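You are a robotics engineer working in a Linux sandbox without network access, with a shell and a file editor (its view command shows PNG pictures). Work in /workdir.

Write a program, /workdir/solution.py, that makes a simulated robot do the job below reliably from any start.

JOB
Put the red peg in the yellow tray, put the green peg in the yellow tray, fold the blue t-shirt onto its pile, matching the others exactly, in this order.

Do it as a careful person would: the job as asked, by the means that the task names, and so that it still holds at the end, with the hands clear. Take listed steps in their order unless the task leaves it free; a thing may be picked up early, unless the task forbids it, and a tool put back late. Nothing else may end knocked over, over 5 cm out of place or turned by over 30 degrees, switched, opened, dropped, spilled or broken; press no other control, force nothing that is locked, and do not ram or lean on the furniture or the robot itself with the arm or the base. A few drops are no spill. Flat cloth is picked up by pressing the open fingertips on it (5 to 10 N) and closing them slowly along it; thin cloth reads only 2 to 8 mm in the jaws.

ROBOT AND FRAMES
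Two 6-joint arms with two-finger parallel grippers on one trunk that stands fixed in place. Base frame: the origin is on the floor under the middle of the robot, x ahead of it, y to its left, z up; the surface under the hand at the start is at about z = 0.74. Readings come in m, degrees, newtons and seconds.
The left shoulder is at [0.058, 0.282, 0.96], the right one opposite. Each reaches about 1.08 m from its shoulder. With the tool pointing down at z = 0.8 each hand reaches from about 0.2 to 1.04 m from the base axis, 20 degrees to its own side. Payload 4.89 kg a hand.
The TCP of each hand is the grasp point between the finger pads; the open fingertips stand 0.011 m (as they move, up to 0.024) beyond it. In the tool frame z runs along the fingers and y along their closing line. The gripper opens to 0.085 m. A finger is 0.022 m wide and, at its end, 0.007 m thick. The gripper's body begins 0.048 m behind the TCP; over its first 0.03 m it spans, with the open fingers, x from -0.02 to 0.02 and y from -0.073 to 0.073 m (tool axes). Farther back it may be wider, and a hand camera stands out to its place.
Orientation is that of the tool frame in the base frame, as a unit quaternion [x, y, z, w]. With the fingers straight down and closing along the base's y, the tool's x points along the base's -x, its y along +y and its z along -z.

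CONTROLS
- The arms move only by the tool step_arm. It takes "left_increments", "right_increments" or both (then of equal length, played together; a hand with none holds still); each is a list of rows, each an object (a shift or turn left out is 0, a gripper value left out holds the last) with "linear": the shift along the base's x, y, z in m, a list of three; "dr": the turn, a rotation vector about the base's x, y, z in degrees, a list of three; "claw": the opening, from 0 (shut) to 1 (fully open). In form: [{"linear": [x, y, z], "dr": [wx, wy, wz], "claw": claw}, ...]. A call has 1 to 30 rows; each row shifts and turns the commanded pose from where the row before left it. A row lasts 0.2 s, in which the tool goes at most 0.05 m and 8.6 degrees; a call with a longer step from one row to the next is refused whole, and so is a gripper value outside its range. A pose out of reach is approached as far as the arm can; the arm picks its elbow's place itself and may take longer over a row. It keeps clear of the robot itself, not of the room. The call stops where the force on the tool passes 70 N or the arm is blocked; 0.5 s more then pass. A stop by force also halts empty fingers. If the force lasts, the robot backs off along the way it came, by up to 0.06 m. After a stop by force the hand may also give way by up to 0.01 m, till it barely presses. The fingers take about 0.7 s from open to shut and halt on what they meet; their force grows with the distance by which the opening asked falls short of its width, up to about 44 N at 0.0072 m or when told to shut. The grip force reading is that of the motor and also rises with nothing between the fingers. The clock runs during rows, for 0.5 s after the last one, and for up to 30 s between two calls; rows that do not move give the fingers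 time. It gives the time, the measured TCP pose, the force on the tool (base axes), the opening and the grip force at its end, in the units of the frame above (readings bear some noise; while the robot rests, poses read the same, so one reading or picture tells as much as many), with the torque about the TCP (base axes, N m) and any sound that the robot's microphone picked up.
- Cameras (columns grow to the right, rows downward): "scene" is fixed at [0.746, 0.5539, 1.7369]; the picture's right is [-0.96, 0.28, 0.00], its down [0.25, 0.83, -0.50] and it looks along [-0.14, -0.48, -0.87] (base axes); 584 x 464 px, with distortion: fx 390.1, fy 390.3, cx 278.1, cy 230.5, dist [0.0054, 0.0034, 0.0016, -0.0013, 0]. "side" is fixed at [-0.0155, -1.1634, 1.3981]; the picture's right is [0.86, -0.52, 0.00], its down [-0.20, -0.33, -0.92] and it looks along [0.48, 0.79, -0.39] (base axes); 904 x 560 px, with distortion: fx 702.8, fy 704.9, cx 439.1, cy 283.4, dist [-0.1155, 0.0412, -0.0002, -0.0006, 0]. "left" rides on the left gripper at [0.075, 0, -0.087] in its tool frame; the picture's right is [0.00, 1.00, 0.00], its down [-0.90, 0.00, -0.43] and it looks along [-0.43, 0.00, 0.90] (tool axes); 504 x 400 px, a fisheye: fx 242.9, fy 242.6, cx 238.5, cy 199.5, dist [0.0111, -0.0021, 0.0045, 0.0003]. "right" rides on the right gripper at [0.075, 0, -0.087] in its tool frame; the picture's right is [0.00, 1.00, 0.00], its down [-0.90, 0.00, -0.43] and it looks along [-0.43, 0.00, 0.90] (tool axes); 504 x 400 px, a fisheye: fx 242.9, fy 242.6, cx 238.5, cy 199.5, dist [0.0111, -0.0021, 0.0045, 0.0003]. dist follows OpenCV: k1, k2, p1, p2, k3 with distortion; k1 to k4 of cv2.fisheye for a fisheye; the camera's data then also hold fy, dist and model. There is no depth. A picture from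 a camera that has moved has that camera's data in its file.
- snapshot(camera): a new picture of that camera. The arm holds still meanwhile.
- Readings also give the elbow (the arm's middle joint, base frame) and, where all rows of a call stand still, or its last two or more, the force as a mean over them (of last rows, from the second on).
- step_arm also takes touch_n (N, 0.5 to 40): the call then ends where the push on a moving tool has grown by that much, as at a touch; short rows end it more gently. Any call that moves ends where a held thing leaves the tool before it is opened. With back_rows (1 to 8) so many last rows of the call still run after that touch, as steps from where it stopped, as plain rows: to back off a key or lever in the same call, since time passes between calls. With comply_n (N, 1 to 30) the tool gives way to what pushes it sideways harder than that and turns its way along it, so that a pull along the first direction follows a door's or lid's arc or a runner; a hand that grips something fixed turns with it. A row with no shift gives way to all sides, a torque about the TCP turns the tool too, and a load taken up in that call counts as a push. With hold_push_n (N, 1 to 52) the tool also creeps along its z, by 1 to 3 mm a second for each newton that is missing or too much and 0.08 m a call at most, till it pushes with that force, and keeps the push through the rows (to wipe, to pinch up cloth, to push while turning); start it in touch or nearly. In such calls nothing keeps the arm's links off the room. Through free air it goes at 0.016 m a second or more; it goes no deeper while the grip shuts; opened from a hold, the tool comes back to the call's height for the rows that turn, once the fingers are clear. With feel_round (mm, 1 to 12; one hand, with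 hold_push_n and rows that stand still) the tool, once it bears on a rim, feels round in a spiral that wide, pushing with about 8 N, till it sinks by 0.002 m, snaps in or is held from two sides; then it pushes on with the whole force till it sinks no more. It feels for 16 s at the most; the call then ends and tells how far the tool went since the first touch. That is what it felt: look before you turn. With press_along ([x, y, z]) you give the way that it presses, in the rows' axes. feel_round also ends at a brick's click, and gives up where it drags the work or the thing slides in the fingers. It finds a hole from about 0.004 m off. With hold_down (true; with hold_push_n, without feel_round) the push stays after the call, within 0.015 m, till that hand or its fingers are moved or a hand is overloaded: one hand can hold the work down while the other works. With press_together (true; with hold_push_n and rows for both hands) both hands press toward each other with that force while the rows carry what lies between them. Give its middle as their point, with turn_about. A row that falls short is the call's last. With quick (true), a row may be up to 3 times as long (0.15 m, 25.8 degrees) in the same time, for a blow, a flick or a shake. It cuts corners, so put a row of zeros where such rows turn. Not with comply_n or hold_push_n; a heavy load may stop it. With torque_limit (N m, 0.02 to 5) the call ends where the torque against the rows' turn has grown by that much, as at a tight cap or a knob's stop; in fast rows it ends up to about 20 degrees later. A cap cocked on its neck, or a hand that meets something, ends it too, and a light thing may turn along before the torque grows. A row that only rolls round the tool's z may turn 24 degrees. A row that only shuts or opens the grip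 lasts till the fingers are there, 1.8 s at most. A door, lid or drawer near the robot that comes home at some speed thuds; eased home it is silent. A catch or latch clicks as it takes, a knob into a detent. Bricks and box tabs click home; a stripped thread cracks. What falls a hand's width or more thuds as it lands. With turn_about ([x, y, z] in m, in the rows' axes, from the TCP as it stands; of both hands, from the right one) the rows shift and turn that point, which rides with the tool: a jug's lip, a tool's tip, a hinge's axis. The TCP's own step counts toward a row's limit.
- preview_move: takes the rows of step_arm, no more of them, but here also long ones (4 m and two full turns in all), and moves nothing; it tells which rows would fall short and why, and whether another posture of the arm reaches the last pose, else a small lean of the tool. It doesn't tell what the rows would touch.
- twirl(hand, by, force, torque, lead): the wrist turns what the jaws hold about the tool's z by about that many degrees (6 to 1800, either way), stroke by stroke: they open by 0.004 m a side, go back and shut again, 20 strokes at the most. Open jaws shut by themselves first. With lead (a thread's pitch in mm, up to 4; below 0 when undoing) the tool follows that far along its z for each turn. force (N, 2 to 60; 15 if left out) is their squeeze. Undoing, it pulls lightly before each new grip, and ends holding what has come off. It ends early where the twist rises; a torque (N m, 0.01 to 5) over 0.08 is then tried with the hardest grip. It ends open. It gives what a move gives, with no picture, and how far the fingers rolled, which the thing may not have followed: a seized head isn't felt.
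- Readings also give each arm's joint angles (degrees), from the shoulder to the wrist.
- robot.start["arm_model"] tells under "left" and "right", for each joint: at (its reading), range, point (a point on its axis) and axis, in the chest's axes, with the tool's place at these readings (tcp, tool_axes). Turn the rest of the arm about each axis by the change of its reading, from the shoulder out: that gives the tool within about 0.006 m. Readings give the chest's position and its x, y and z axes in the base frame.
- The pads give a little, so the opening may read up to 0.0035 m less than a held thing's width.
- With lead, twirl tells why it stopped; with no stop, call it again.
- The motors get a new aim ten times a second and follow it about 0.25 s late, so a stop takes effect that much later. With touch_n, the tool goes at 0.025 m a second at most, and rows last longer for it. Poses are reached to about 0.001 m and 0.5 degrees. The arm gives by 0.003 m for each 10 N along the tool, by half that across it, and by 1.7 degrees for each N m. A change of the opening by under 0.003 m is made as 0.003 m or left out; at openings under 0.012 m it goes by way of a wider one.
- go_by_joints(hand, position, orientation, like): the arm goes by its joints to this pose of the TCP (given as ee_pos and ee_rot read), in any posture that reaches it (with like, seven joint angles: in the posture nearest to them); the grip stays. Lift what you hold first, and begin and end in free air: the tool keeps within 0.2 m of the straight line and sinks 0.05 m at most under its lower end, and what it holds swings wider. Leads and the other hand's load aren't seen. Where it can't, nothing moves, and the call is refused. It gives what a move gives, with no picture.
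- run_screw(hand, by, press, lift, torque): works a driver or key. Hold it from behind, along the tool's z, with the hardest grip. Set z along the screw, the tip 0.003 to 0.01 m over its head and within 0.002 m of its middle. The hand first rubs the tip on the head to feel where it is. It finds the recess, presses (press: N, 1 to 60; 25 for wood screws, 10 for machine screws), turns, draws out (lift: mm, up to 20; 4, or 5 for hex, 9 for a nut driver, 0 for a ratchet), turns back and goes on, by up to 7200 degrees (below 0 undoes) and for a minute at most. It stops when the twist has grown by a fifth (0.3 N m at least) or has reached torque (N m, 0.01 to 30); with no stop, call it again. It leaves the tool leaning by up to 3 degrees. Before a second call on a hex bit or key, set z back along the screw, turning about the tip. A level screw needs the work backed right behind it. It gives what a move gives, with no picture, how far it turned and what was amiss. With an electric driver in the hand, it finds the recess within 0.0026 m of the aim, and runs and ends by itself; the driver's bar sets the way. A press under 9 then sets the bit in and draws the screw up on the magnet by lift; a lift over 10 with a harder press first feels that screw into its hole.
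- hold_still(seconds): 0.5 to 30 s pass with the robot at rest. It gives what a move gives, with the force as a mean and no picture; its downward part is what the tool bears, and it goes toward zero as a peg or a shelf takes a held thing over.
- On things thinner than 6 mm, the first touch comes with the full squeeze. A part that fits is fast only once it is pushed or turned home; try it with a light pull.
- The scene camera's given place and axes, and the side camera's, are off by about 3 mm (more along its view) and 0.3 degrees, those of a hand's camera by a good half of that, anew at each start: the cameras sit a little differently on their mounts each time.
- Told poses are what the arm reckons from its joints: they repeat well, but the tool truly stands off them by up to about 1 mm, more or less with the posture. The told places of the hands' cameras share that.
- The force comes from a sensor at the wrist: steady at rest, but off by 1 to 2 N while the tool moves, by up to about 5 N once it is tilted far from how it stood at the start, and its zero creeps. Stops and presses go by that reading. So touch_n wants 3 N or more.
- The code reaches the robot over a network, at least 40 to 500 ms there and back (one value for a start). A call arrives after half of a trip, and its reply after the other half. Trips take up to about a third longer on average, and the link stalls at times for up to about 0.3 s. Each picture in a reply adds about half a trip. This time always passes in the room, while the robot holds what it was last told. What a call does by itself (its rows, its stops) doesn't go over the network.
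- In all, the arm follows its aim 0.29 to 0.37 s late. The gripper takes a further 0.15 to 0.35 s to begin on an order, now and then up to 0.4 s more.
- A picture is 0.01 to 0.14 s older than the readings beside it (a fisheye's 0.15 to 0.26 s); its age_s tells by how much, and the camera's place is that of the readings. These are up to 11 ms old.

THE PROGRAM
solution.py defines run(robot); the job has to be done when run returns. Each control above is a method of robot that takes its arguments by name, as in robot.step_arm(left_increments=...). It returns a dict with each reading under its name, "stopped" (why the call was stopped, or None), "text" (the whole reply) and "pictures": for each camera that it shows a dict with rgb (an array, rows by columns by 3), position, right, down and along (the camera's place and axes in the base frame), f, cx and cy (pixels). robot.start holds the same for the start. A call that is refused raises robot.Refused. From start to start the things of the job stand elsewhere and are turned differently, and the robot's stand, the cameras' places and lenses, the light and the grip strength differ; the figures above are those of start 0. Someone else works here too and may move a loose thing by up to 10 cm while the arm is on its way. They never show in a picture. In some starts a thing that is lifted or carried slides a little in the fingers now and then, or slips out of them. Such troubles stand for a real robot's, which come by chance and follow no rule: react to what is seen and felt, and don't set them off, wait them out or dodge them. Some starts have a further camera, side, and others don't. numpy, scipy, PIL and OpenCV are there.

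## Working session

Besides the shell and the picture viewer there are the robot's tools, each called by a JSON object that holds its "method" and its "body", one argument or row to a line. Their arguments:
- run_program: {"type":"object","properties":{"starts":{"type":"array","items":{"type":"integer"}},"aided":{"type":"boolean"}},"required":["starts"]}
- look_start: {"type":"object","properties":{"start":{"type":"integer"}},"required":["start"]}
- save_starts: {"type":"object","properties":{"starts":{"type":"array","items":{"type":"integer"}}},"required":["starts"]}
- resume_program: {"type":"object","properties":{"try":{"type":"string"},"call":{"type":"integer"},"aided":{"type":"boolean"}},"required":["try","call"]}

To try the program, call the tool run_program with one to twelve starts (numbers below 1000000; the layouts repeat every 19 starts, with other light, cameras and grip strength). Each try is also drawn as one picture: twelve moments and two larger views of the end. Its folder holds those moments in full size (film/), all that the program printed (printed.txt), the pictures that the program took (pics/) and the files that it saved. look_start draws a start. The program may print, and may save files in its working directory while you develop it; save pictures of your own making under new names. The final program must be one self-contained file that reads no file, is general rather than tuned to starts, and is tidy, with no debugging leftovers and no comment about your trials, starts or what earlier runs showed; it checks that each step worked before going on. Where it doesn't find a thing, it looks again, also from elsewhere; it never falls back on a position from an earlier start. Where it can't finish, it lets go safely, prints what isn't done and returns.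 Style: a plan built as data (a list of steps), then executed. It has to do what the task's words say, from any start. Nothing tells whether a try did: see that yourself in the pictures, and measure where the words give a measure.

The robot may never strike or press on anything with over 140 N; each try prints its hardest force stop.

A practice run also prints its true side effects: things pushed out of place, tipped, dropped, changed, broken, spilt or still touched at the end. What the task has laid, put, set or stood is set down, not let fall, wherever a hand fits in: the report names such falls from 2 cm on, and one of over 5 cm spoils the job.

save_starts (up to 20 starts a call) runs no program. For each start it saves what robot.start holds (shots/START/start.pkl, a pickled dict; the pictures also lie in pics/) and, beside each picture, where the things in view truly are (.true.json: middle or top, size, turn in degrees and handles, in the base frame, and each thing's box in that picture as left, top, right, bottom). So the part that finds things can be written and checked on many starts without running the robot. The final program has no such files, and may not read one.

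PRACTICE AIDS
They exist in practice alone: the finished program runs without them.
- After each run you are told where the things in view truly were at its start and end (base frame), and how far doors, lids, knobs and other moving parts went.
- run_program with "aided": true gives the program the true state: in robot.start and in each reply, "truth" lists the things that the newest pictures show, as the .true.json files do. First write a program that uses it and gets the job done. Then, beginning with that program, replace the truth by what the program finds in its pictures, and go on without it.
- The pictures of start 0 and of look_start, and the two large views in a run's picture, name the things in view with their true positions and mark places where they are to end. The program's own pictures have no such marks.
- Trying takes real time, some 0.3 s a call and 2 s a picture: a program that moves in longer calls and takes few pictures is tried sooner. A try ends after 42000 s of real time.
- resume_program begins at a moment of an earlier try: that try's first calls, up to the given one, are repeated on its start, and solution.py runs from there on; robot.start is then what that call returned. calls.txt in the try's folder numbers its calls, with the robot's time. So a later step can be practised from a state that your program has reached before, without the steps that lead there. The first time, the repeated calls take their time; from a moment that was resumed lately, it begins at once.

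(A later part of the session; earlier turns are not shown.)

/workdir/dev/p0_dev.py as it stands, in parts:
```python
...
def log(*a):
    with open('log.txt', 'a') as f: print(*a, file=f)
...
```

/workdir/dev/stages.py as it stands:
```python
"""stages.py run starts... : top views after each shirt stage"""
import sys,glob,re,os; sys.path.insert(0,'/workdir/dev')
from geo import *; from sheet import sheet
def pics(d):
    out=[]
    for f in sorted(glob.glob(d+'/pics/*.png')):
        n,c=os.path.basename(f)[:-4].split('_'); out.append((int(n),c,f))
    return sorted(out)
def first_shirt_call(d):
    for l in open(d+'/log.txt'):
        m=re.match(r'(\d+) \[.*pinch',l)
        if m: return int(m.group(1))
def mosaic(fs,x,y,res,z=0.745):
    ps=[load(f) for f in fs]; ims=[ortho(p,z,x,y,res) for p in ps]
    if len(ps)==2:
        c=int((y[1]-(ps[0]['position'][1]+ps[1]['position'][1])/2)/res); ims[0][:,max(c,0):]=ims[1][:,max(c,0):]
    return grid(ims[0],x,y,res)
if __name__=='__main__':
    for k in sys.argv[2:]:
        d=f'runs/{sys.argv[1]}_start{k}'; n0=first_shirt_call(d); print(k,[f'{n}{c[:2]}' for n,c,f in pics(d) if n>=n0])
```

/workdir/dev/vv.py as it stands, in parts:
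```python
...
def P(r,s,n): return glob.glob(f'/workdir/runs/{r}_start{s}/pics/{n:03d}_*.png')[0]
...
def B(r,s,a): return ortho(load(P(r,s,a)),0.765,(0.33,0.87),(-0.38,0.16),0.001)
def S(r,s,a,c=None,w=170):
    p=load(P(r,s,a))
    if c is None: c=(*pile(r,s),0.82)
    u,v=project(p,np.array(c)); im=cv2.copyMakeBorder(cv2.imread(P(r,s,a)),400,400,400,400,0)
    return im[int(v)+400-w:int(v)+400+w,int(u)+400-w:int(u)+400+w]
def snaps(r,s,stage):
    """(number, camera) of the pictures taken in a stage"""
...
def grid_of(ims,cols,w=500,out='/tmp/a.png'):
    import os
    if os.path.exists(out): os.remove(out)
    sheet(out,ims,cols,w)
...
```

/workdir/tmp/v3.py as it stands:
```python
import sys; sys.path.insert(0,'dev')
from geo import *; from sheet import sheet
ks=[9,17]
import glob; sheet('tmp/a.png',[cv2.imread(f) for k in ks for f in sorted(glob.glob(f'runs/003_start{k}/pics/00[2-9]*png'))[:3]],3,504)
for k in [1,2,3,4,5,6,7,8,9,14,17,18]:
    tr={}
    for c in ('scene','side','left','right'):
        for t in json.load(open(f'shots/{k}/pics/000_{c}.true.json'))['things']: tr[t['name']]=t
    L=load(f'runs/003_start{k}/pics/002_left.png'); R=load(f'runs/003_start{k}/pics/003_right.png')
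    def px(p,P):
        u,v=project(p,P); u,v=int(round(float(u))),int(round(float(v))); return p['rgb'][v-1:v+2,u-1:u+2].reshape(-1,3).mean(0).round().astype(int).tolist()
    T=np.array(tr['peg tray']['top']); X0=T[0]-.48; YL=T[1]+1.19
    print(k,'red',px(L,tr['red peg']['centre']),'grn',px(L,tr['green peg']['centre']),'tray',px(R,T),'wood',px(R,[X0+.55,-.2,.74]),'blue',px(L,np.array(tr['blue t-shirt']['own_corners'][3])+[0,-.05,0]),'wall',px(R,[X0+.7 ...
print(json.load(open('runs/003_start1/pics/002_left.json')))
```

View /tmp/a.png

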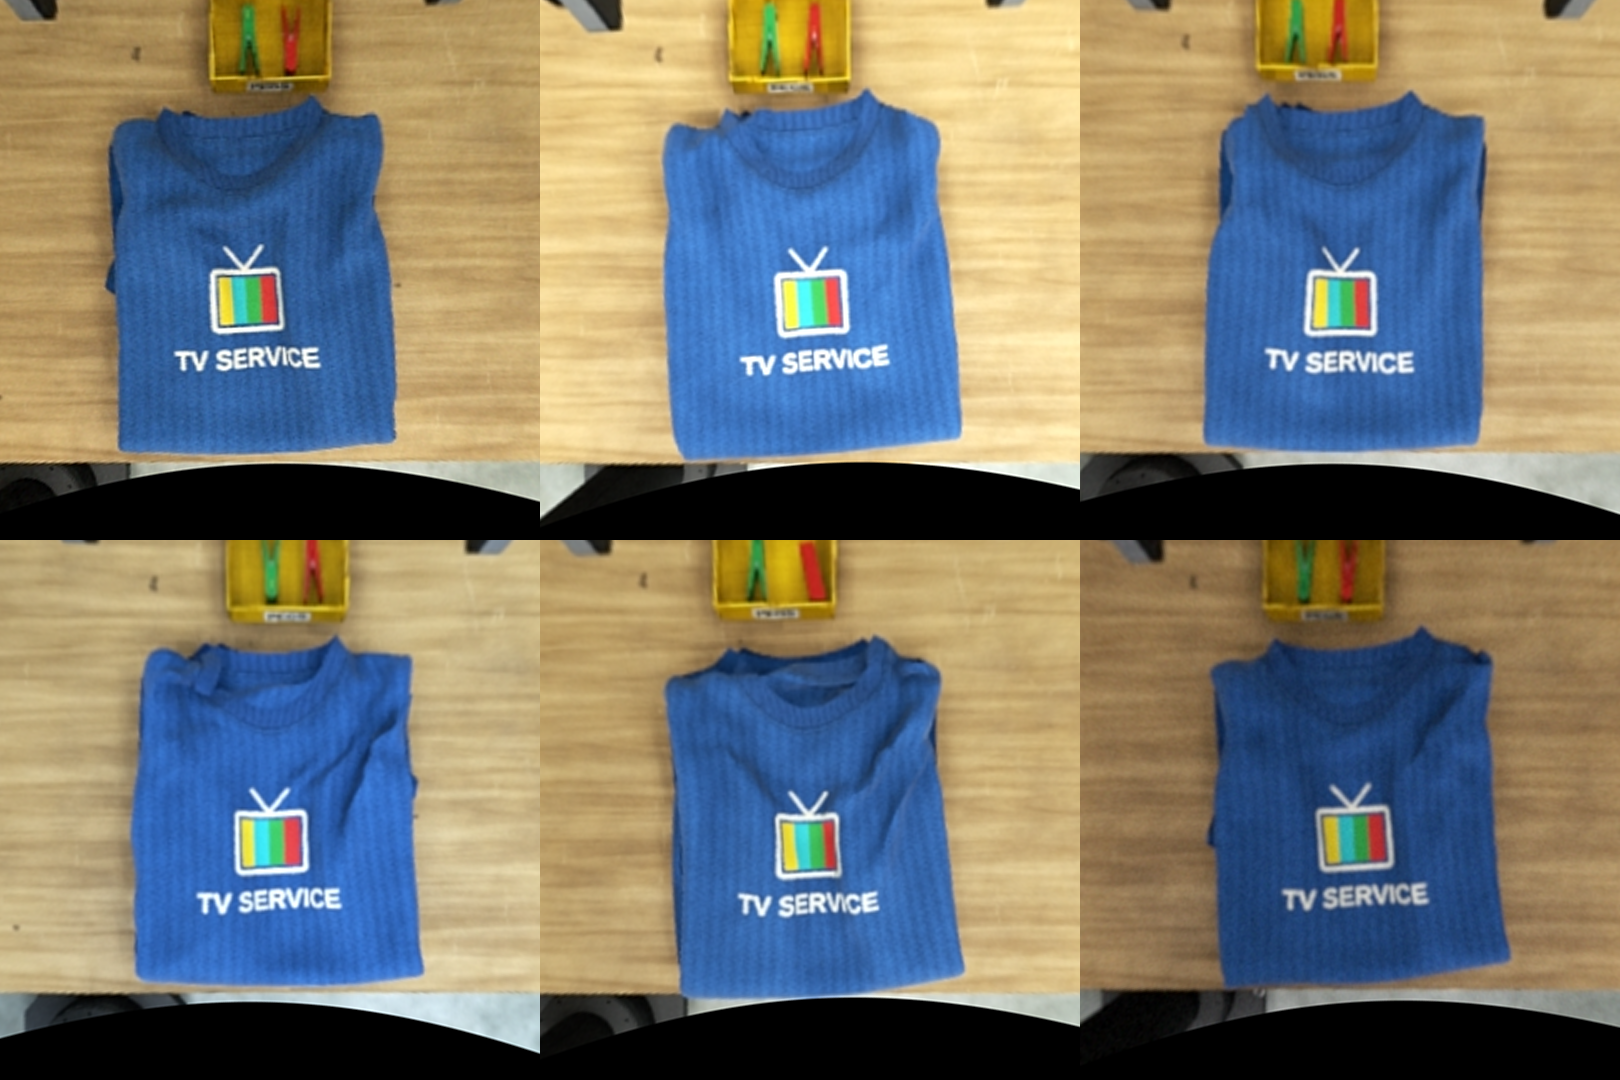

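View /tmp/b.png

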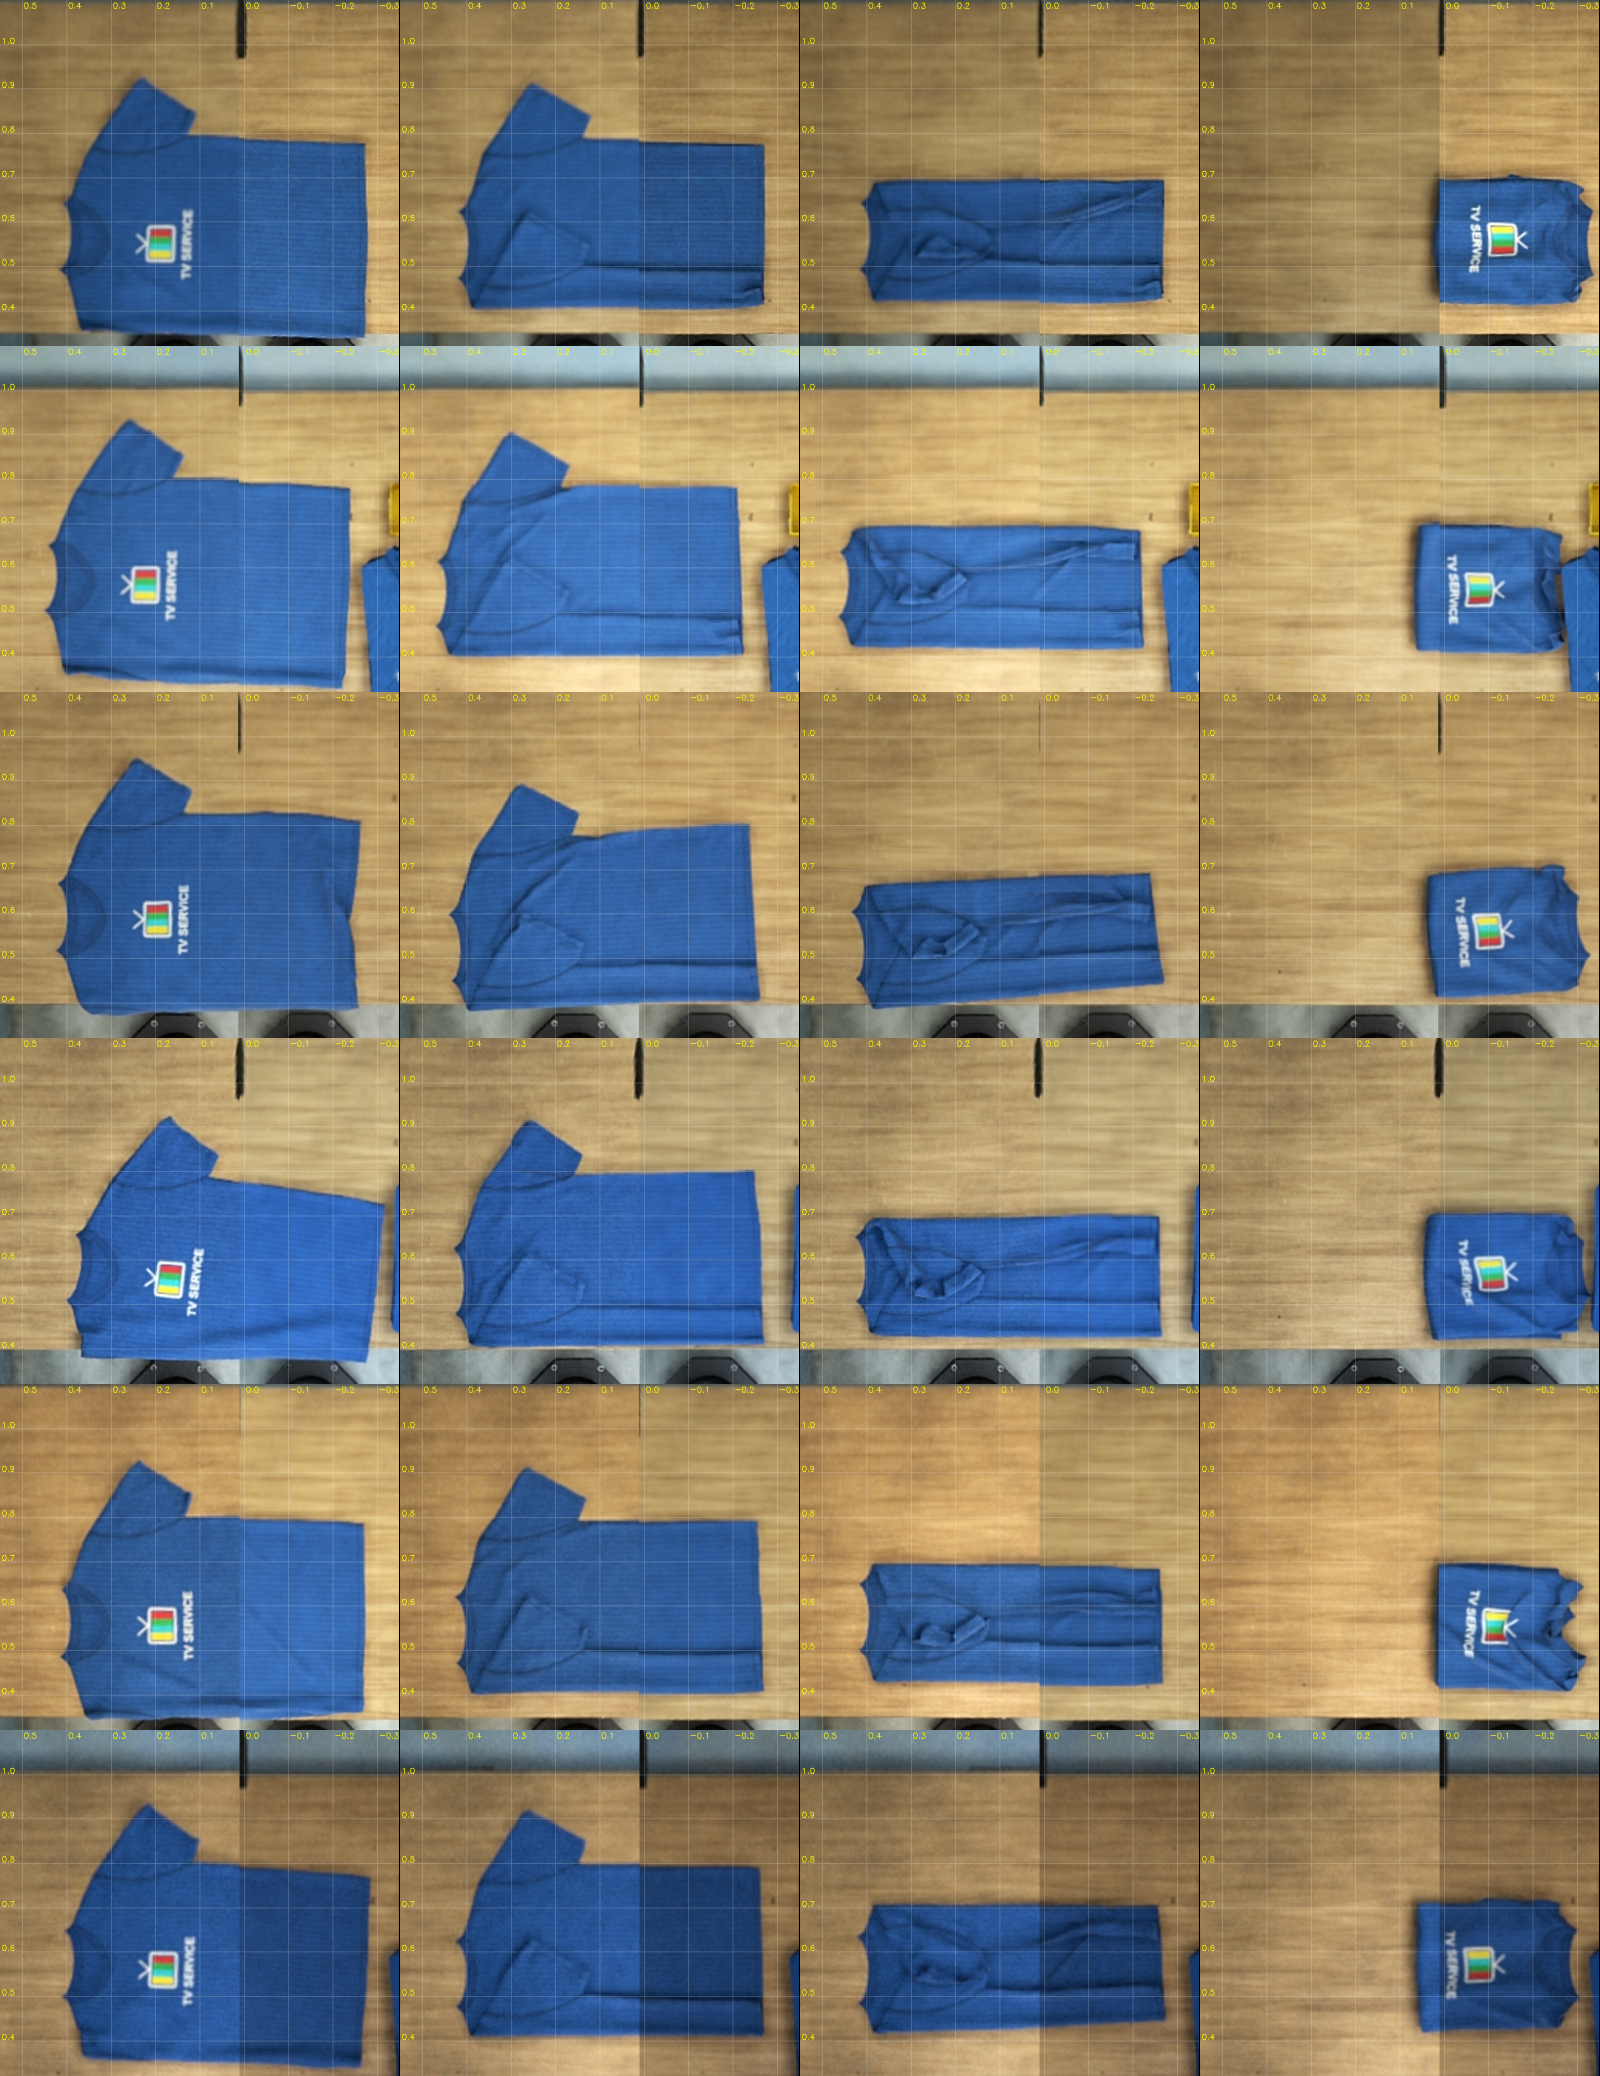

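```bash
cd /workdir/dev; cat > /tmp/v.py <<'E'
from vv import *
import sys
ims=[]
for s in (32,20,23,25,21,37):
    sn=snaps('020',s,'lay_on_pile')
    print(s,sn)
    for cam,w in (('scene',85),('side',170)):
        r=[n for n,c in sn if c==cam]
        ims.append(S('020',s,r[-1],w=w) if r else np.zeros((340,340,3),'u1'))
grid_of(ims,4,400)
E
python3 /tmp/v.py 2>&1 | tail; cp /tmp/v.py v3.py; python3 v3.py
```

```text
Traceback (most recent call last):
  File "/tmp/v.py", line 1, in <module>
    from vv import *
ModuleNotFoundError: No module named 'vv'
32 [(142, 'left'), (143, 'right'), (144, 'side'), (150, 'side'), (152, 'scene'), (153, 'side'), (155, 'scene'), (156, 'side'), (159, 'right'), (160, 'scene'), (161, 'side')]
20 [(169, 'left'), (170, 'right'), (171, 'side'), (177, 'side'), (179, 'scene'), (180, 'side'), (182, 'scene'), (183, 'side'), (186, 'right'), (187, 'scene'), (188, 'side')]
23 [(157, 'left'), (158, 'right'), (159, 'side'), (165, 'side'), (167, 'scene'), (168, 'side'), (170, 'scene'), (171, 'side'), (174, 'right'), (175, 'scene'), (176, 'side')]
25 [(151, 'left'), (152, 'right'), (153, 'side'), (159, 'side'), (161, 'scene'), (162, 'side'), (164, 'scene'), (165, 'side'), (168, 'right'), (169, 'scene'), (170, 'side')]
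21 [(135, 'left'), (136, 'right'), (137, 'side'), (143, 'side'), (146, 'scene'), (147, 'side'), (149, 'scene'), (150, 'side'), (153, 'right'), (154, 'scene'), (155, 'side')]
37 [(159, 'left'), (160, 'right'), (161, 'side'), (167, 'side'), (169, 'scene'), (170, 'side'), (172, 'scene'), (173, 'side'), (176, 'right'), (177, 'scene'), (178, 'side')]
```

View /tmp/a.png

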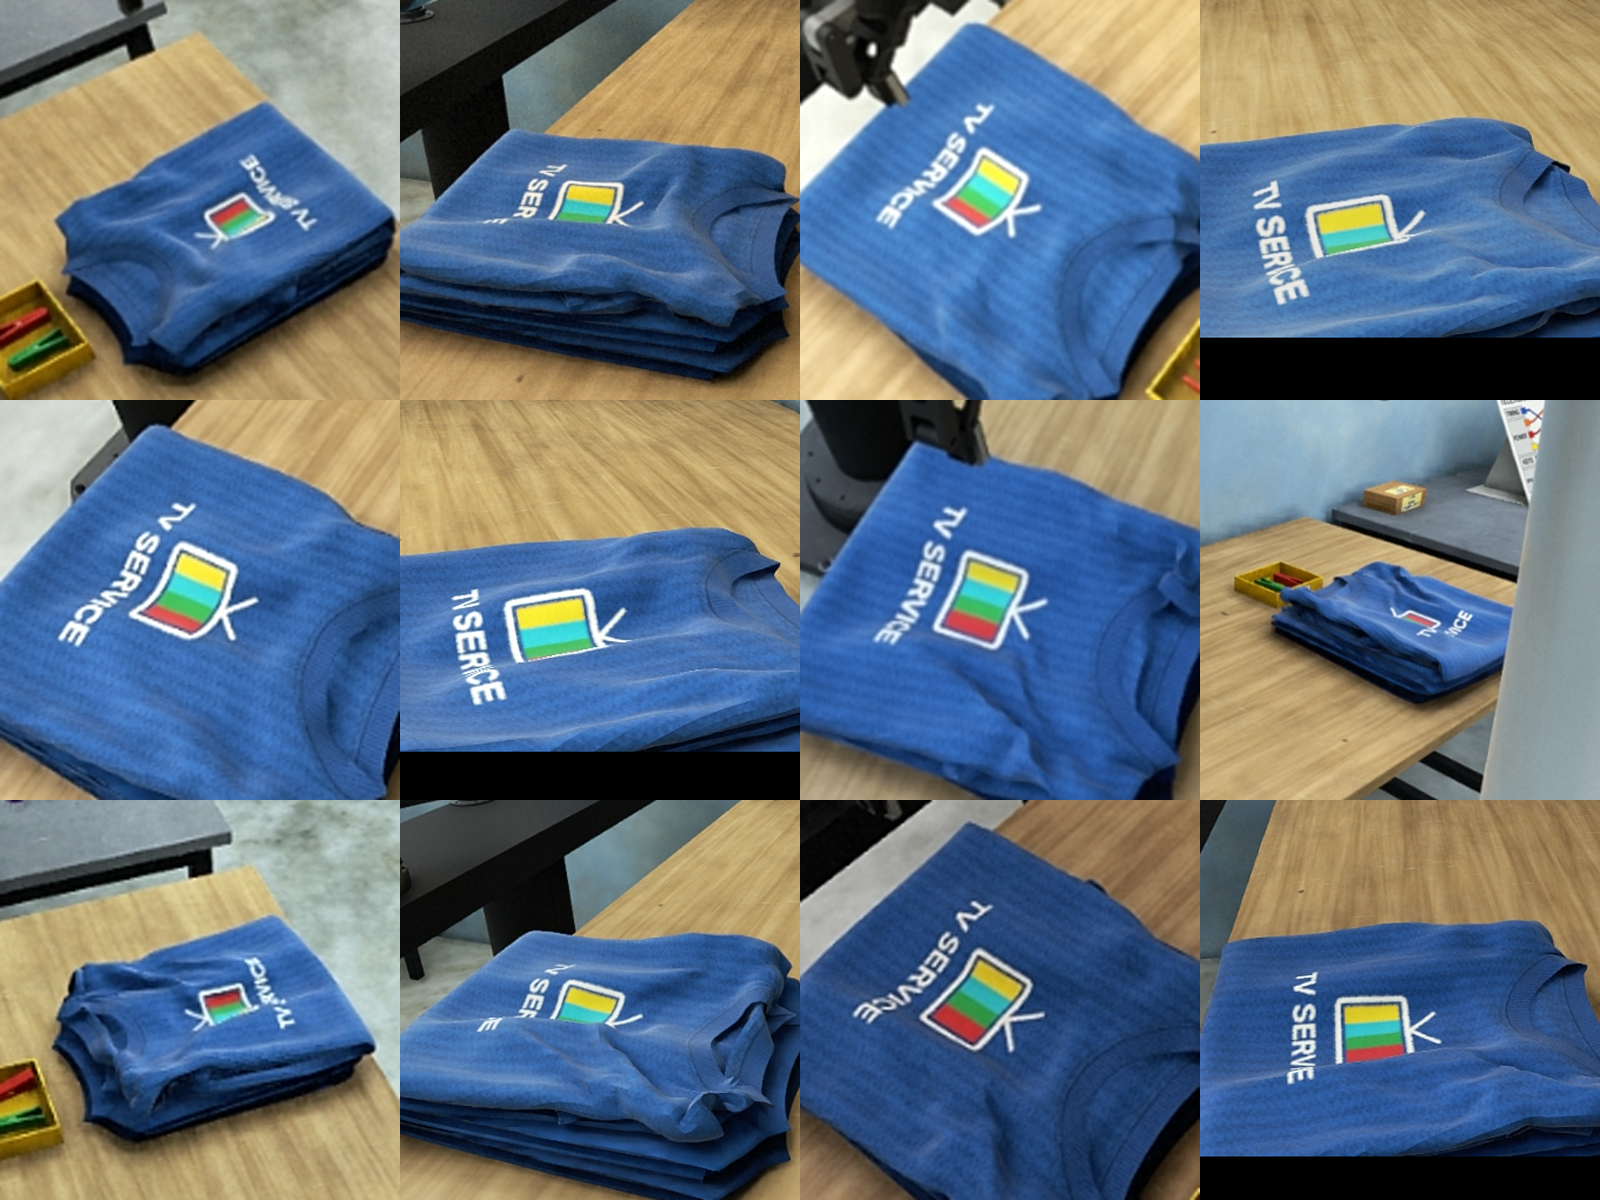

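View /workdir/runs/020_start21/film.png

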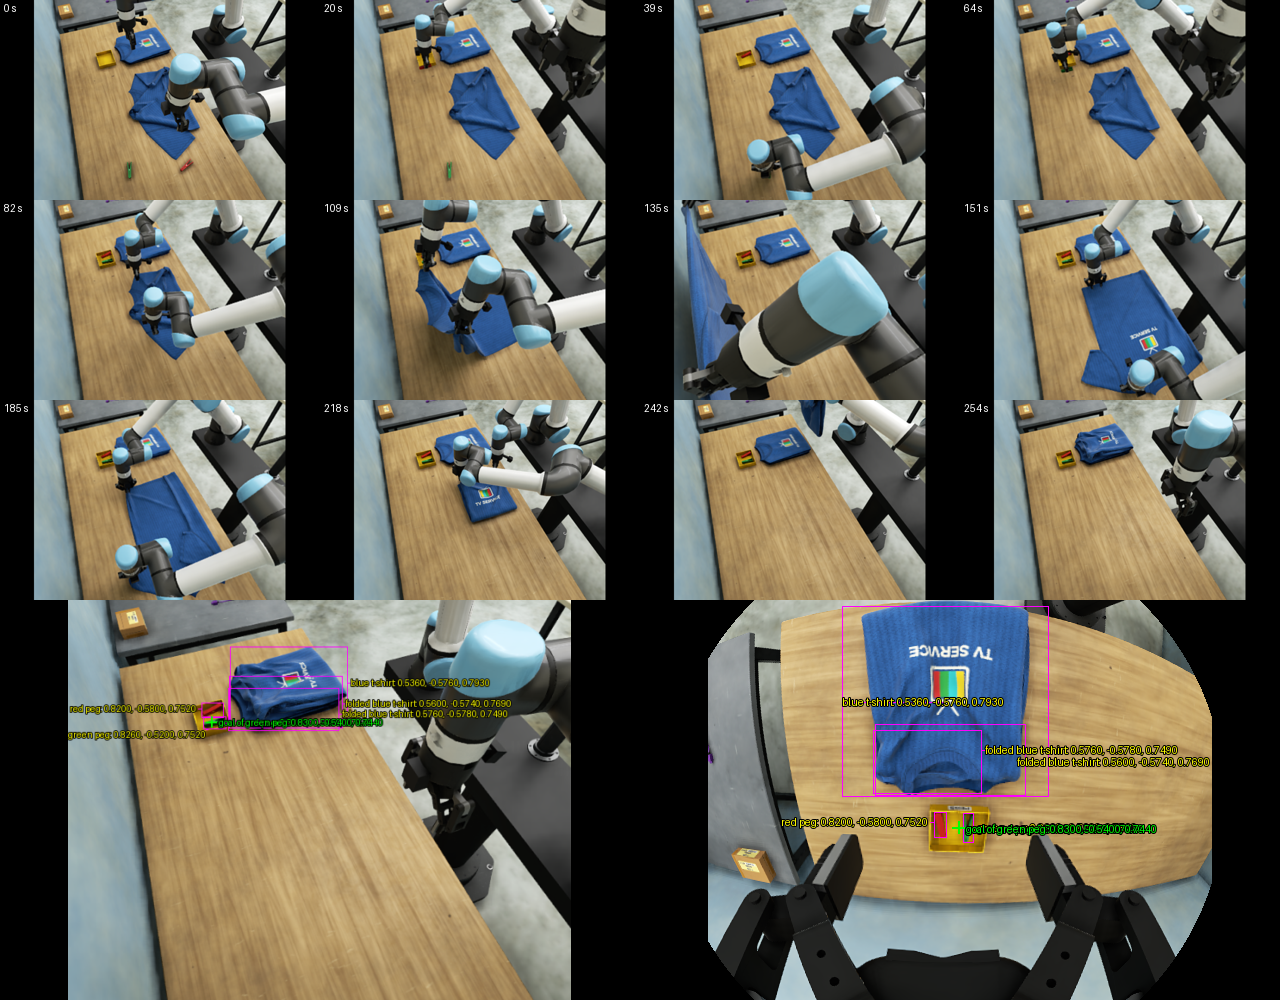

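```bash
cd /workdir/dev; cat > v3.py <<'E'
from vv import *
ims=[]
for s in (32,20,23,25,21,37):
    sn=snaps('020',s,'fold_in_half')
    ims.append(mosaic([P('020',s,sn[0][0]),P('020',s,sn[1][0])],(0.38,0.74),(-0.28,0.48),0.001))
grid_of(ims,2,800)
ims=[]
for s in (32,20,23,25,21,37):
    sn=snaps('020',s,'fold_in_half')
    sc=[n for n,c in sn if c=='scene']
    ims.append(S('020',s,sc[0],c=(0.56,0.02,0.95),w=130)); ims.append(S('020',s,sc[1],c=(0.56,-0.2,0.78),w=110))
    sn=snaps('020',s,'lay_on_pile'); ims.append(B('020',s,sn[1][0]))
grid_of(ims,6,330,'/tmp/b.png')
E
python3 v3.py
```

```text
(no output)
```

View /tmp/a.png

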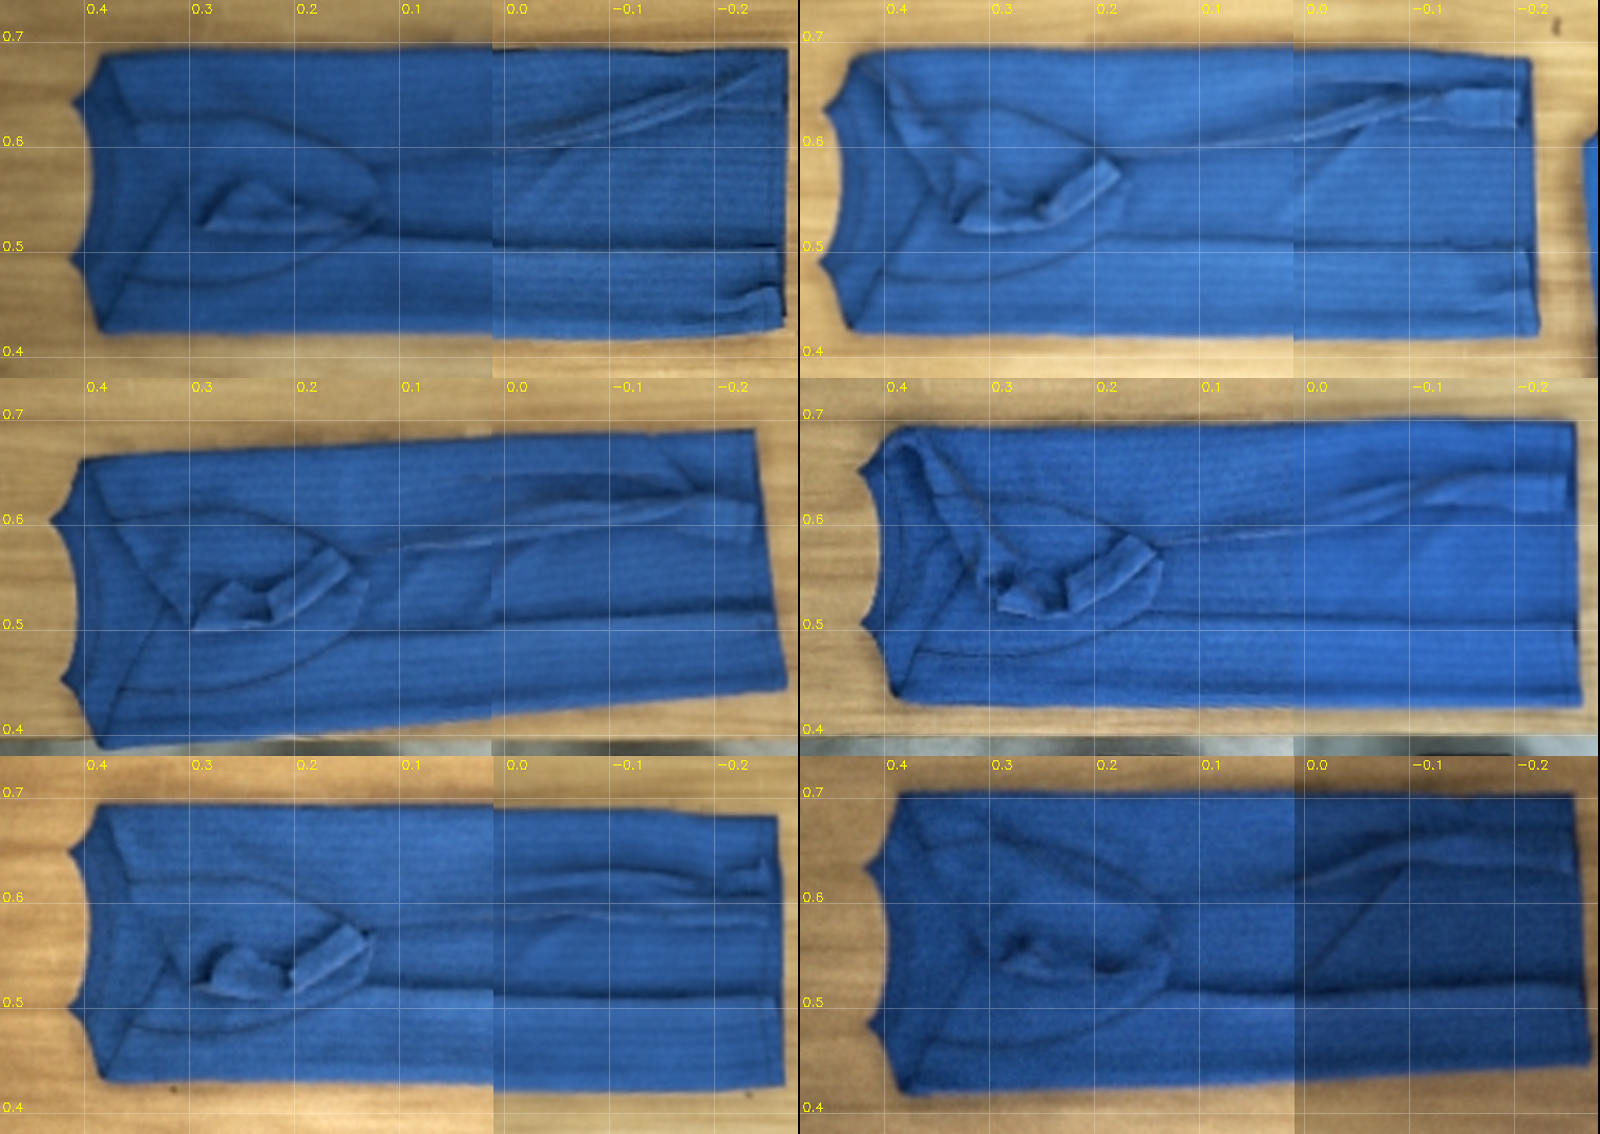

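View /tmp/b.png

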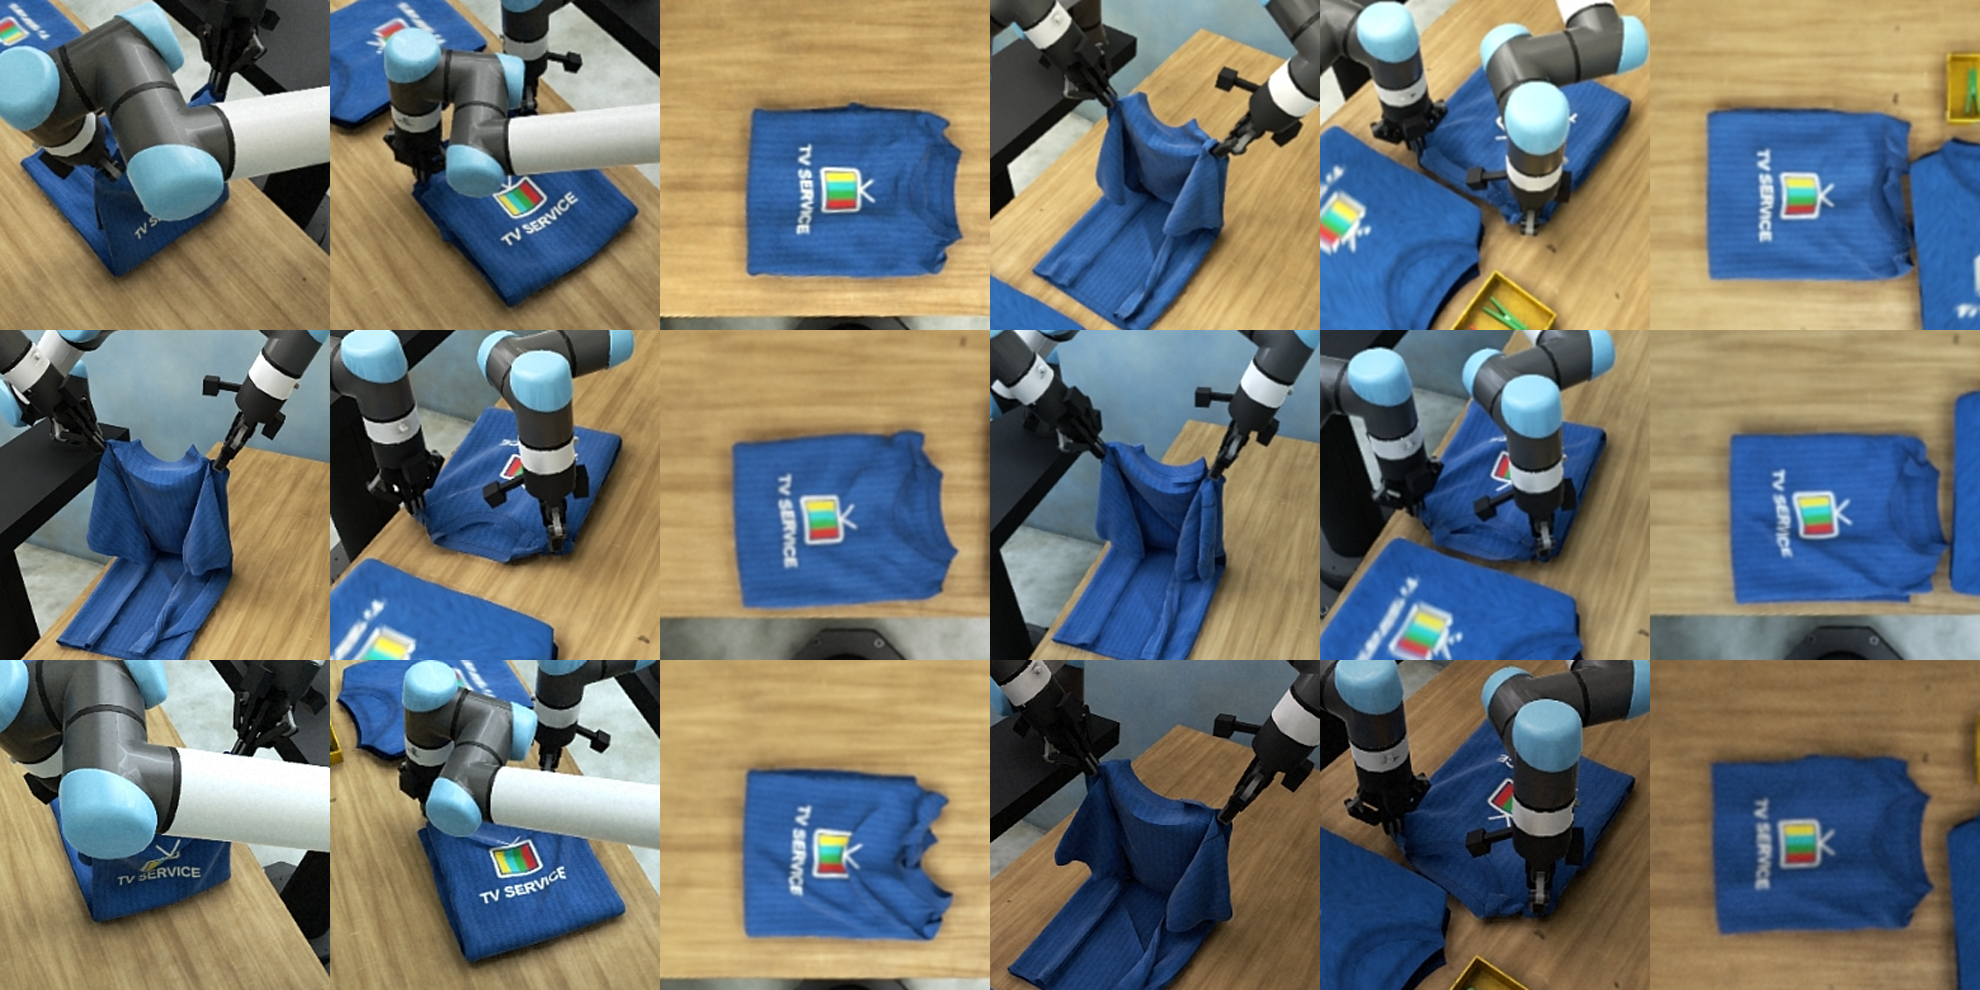

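```bash
cd /workdir; cat > tmp/tz.py <<'E'
import sys,re,ast
for s in sys.argv[2:]:
    out=[]; st=None; last=None; first=False
    for l in open(f'runs/{sys.argv[1]}_start{s}/log.txt'):
        if l.startswith('     T '):
            m=re.match(r'\s+T (\[\[.*?\]\]) (\[.*?\]) (\S+) (\S+) (\[\[.*?\]\])',l); last=m
        if re.match(r'   (heap|flat|one side|strip|bundle|on pile)',l) and last: out.append(f"{l.split()[0]} {float(last[4])-(.779 if 'on pile' in l else .74):.3f}/{last[3]}")
    print(s,' | '.join(out))
E
python3 tmp/tz.py 018 0 17 10 9 14 12; ls runs | tr '\n' ' '; for r in 010 011 012 013 015 017; do echo $r; python3 tmp/tz.py $r $(ls runs | grep ^$r | sed 's/.*start//'); done
```

```text
0 heap 0.056/0.43 | flat 0.032/0.87 | one 0.026/0.77 | strip 0.038/0.52 | bundle 0.044/0.29 | on 0.046/0.3
17 heap 0.056/0.44 | flat 0.020/0.91 | one 0.021/0.78 | strip 0.041/0.53 | bundle 0.039/0.29 | on 0.043/0.29
10 heap 0.056/0.44 | flat 0.032/0.86 | one 0.027/0.77 | strip 0.039/0.54 | bundle 0.045/0.31 | on 0.054/0.31
9 heap 0.056/0.44 | flat 0.025/0.9 | one 0.023/0.78 | strip 0.041/0.54 | bundle 0.041/0.29 | on 0.039/0.3
14 heap 0.056/0.44 | flat 0.017/0.86 | one 0.027/0.79 | strip 0.045/0.53 | bundle 0.046/0.28 | bundle 0.044/0.28 | on 0.048/0.29 | on 0.048/0.29
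12 heap 0.056/0.44 | flat 0.026/0.89 | one 0.026/0.78 | strip 0.039/0.54 | bundle 0.050/0.3 | on 0.041/0.31
002_start0 003_start1 003_start14 003_start17 003_start18 003_start2 003_start3 003_start4 003_start5 003_start6 003_start7 003_start8 003_start9 004_start0 004_start12 004_start14 004_start4 004_start7 004_start9 005_start0 005_start12 005_start14 005_start4 005_start7 005_start9 006_start1 007_start2 008_start0 008_start1 008_start14 008_start4 008_start6 008_start7 009_start0 009_start1 009_start14 009_start4 009_start6 009_start7 010_start0 010_start1 010_start12 010_start3 010_start4 010_start7 011_start0 011_start1 011_start13 011_start14 011_start4 011_start5 012_start0 012_start1 012_start13 012_start14 012_start4 012_start5 013_start10 013_start11 013_start14 013_start2 013_start8 013_start9 014_start14 015_start0 015_start1 015_start10 015_start16 015_start17 015_start4 016_start0 016_start1 016_start16 016_start17 016_start4 016_start9 017_start0 017_start1 017_start16 017_start17 017_start4 017_start9 018_start0 018_start10 018_start12 018_start14 018_start17 018_start9 019_start0 019_start10 019_start13 019_start14 019_start5 019_start9 020_start20 020_start21 020_start23 020_start25 020_start32 020_start37 010
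0 heap 0.056/0.43 | flat 0.030/0.86 | one 0.027/0.75 | strip 0.035/0.55 | bundle 0.055/0.27
1 heap 0.056/0.44 | flat 0.033/0.84 | one 0.026/0.74 | strip 0.047/0.53 | bundle 0.068/0.32
12 heap 0.056/0.44 | flat 0.024/0.88 | one 0.022/0.75 | strip 0.037/0.54 | bundle 0.048/0.28
3 heap 0.056/0.44 | flat 0.029/0.86 | one 0.028/0.76 | strip 0.034/0.56 | bundle 0.062/0.27
4 heap 0.056/0.44 | flat 0.034/0.85 | one 0.034/0.74 | strip 0.042/0.54 | bundle 0.055/0.27
7 heap 0.056/0.44 | flat 0.031/0.86 | one 0.029/0.75 | strip 0.039/0.55 | bundle 0.060/0.28
011
0 heap 0.056/0.43 | flat 0.025/0.85 | one 0.043/0.73 | strip 0.043/0.55 | bundle 0.060/0.26
1 heap 0.056/0.44 | flat 0.028/0.85 | one 0.027/0.76 | strip 0.037/0.54 | bundle 0.048/0.28
13 heap 0.056/0.44 | flat 0.029/0.84 | one 0.034/0.75 | strip 0.039/0.54 | bundle 0.065/0.25
14 heap 0.056/0.44 | flat 0.024/0.88 | one 0.026/0.74 | strip 0.046/0.54 | bundle 0.066/0.27
4 heap 0.056/0.44 | flat 0.021/0.89 | one 0.025/0.77 | strip 0.034/0.54 | bundle 0.061/0.25
5 heap 0.056/0.44 | flat 0.038/0.83 | one 0.027/0.77 | strip 0.035/0.54 | bundle 0.057/0.25
012
0 heap 0.056/0.43 | flat 0.027/0.84 | one 0.023/0.77 | strip 0.036/0.54 | bundle 0.051/0.34 | on 0.039/0.33 | on 0.038/0.33 | on 0.038/0.34
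1 heap 0.056/0.44 | flat 0.033/0.85 | one 0.028/0.77 | strip 0.043/0.55 | bundle 0.064/0.25 | on 0.025/0.25 | on 0.025/0.25 | on 0.025/0.25
13 heap 0.056/0.44 | flat 0.032/0.82 | one 0.039/0.77 | strip 0.044/0.54 | bundle 0.057/0.28 | on 0.018/0.28 | on 0.018/0.28 | on 0.018/0.28
14 heap 0.056/0.44 | flat 0.032/0.84 | one 0.036/0.77 | strip 0.042/0.68 | bundle 0.049/0.33
4 heap 0.056/0.44 | flat 0.035/0.84 | one 0.025/0.76 | strip 0.035/0.54 | bundle 0.061/0.26 | on 0.022/0.26
5 heap 0.056/0.44 | flat 0.035/0.83 | one 0.027/0.77 | strip 0.041/0.54 | bundle 0.067/0.24 | on 0.057/0.24 | on 0.055/0.24 | on 0.055/0.24
013
10 heap 0.056/0.44 | flat 0.023/0.88 | one 0.027/0.77 | strip 0.035/0.55 | bundle 0.069/0.26 | on 0.060/0.28 | on 0.060/0.28 | on 0.092/0.29
11 heap 0.056/0.43 | flat 0.031/0.84 | one 0.036/0.75 | strip 0.038/0.55 | bundle 0.056/0.25 | on 0.064/0.28 | on 0.060/0.35 | on 0.072/0.25
14 heap 0.056/0.44 | flat 0.034/0.82 | one 0.028/0.77 | strip 0.039/0.53 | bundle 0.061/0.24 | on 0.062/0.26 | on 0.063/0.27 | on 0.072/0.28
2 heap 0.056/0.43
8 heap 0.056/0.44 | flat 0.030/0.89 | one 0.020/0.77 | strip 0.038/0.54 | bundle 0.059/0.25 | on 0.054/0.3 | on 0.054/0.3 | on 0.057/0.35
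9 heap 0.056/0.44 | flat 0.032/0.85 | one 0.022/0.77 | strip 0.033/0.54 | bundle 0.066/0.27 | on 0.063/0.3 | on 0.074/0.31
015
0 heap 0.056/0.43 | flat 0.034/0.77 | one 0.025/0.76 | strip 0.035/0.54 | bundle 0.053/0.31 | on 0.014/0.31
1 heap 0.056/0.44 | flat 0.033/0.82 | one 0.031/0.75 | strip 0.036/0.54 | bundle 0.065/0.31 | on 0.026/0.31
10 heap 0.056/0.44 | flat 0.053/0.86 | one 0.033/0.76 | strip 0.042/0.7 | bundle 0.069/0.35 | on 0.051/0.35
16 heap 0.056/0.44 | flat 0.024/0.85 | one 0.035/0.74 | strip 0.037/0.55 | bundle 0.055/0.3 | on 0.016/0.3 | on 0.016/0.3
17 heap 0.056/0.44 | flat 0.030/0.85 | one 0.023/0.77 | strip 0.053/0.54 | bundle 0.061/0.28 | on 0.022/0.28 | on 0.022/0.28
4 heap 0.056/0.44 | flat 0.027/0.88 | one 0.028/0.77 | strip 0.035/0.53 | bundle 0.069/0.3 | on 0.054/0.36 | on 0.054/0.35
017
0 heap 0.056/0.43 | flat 0.032/0.84 | one 0.023/0.77 | strip 0.033/0.54 | bundle 0.042/0.27 | on 0.045/0.27
1 heap 0.056/0.44 | flat 0.031/0.85 | one 0.031/0.75 | strip 0.038/0.56 | bundle 0.052/0.28 | bundle 0.045/0.3 | on 0.055/0.29
16 heap 0.056/0.44 | flat 0.026/0.83 | one 0.045/0.72 | strip 0.045/0.54 | bundle 0.054/0.28 | bundle 0.044/0.29 | on 0.046/0.31 | on 0.046/0.31
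17 heap 0.056/0.44 | flat 0.027/0.9 | one 0.032/0.77 | strip 0.043/0.57 | bundle 0.078/0.34 | on 0.080/0.3
4 heap 0.056/0.44 | flat 0.032/0.84 | one 0.023/0.79 | strip 0.034/0.54 | bundle 0.046/0.26 | bundle 0.045/0.27 | on 0.053/0.27
9 heap 0.056/0.44 | flat 0.031/0.86 | one 0.038/0.77 | strip 0.040/0.54 | bundle 0.049/0.27 | on 0.048/0.28
```

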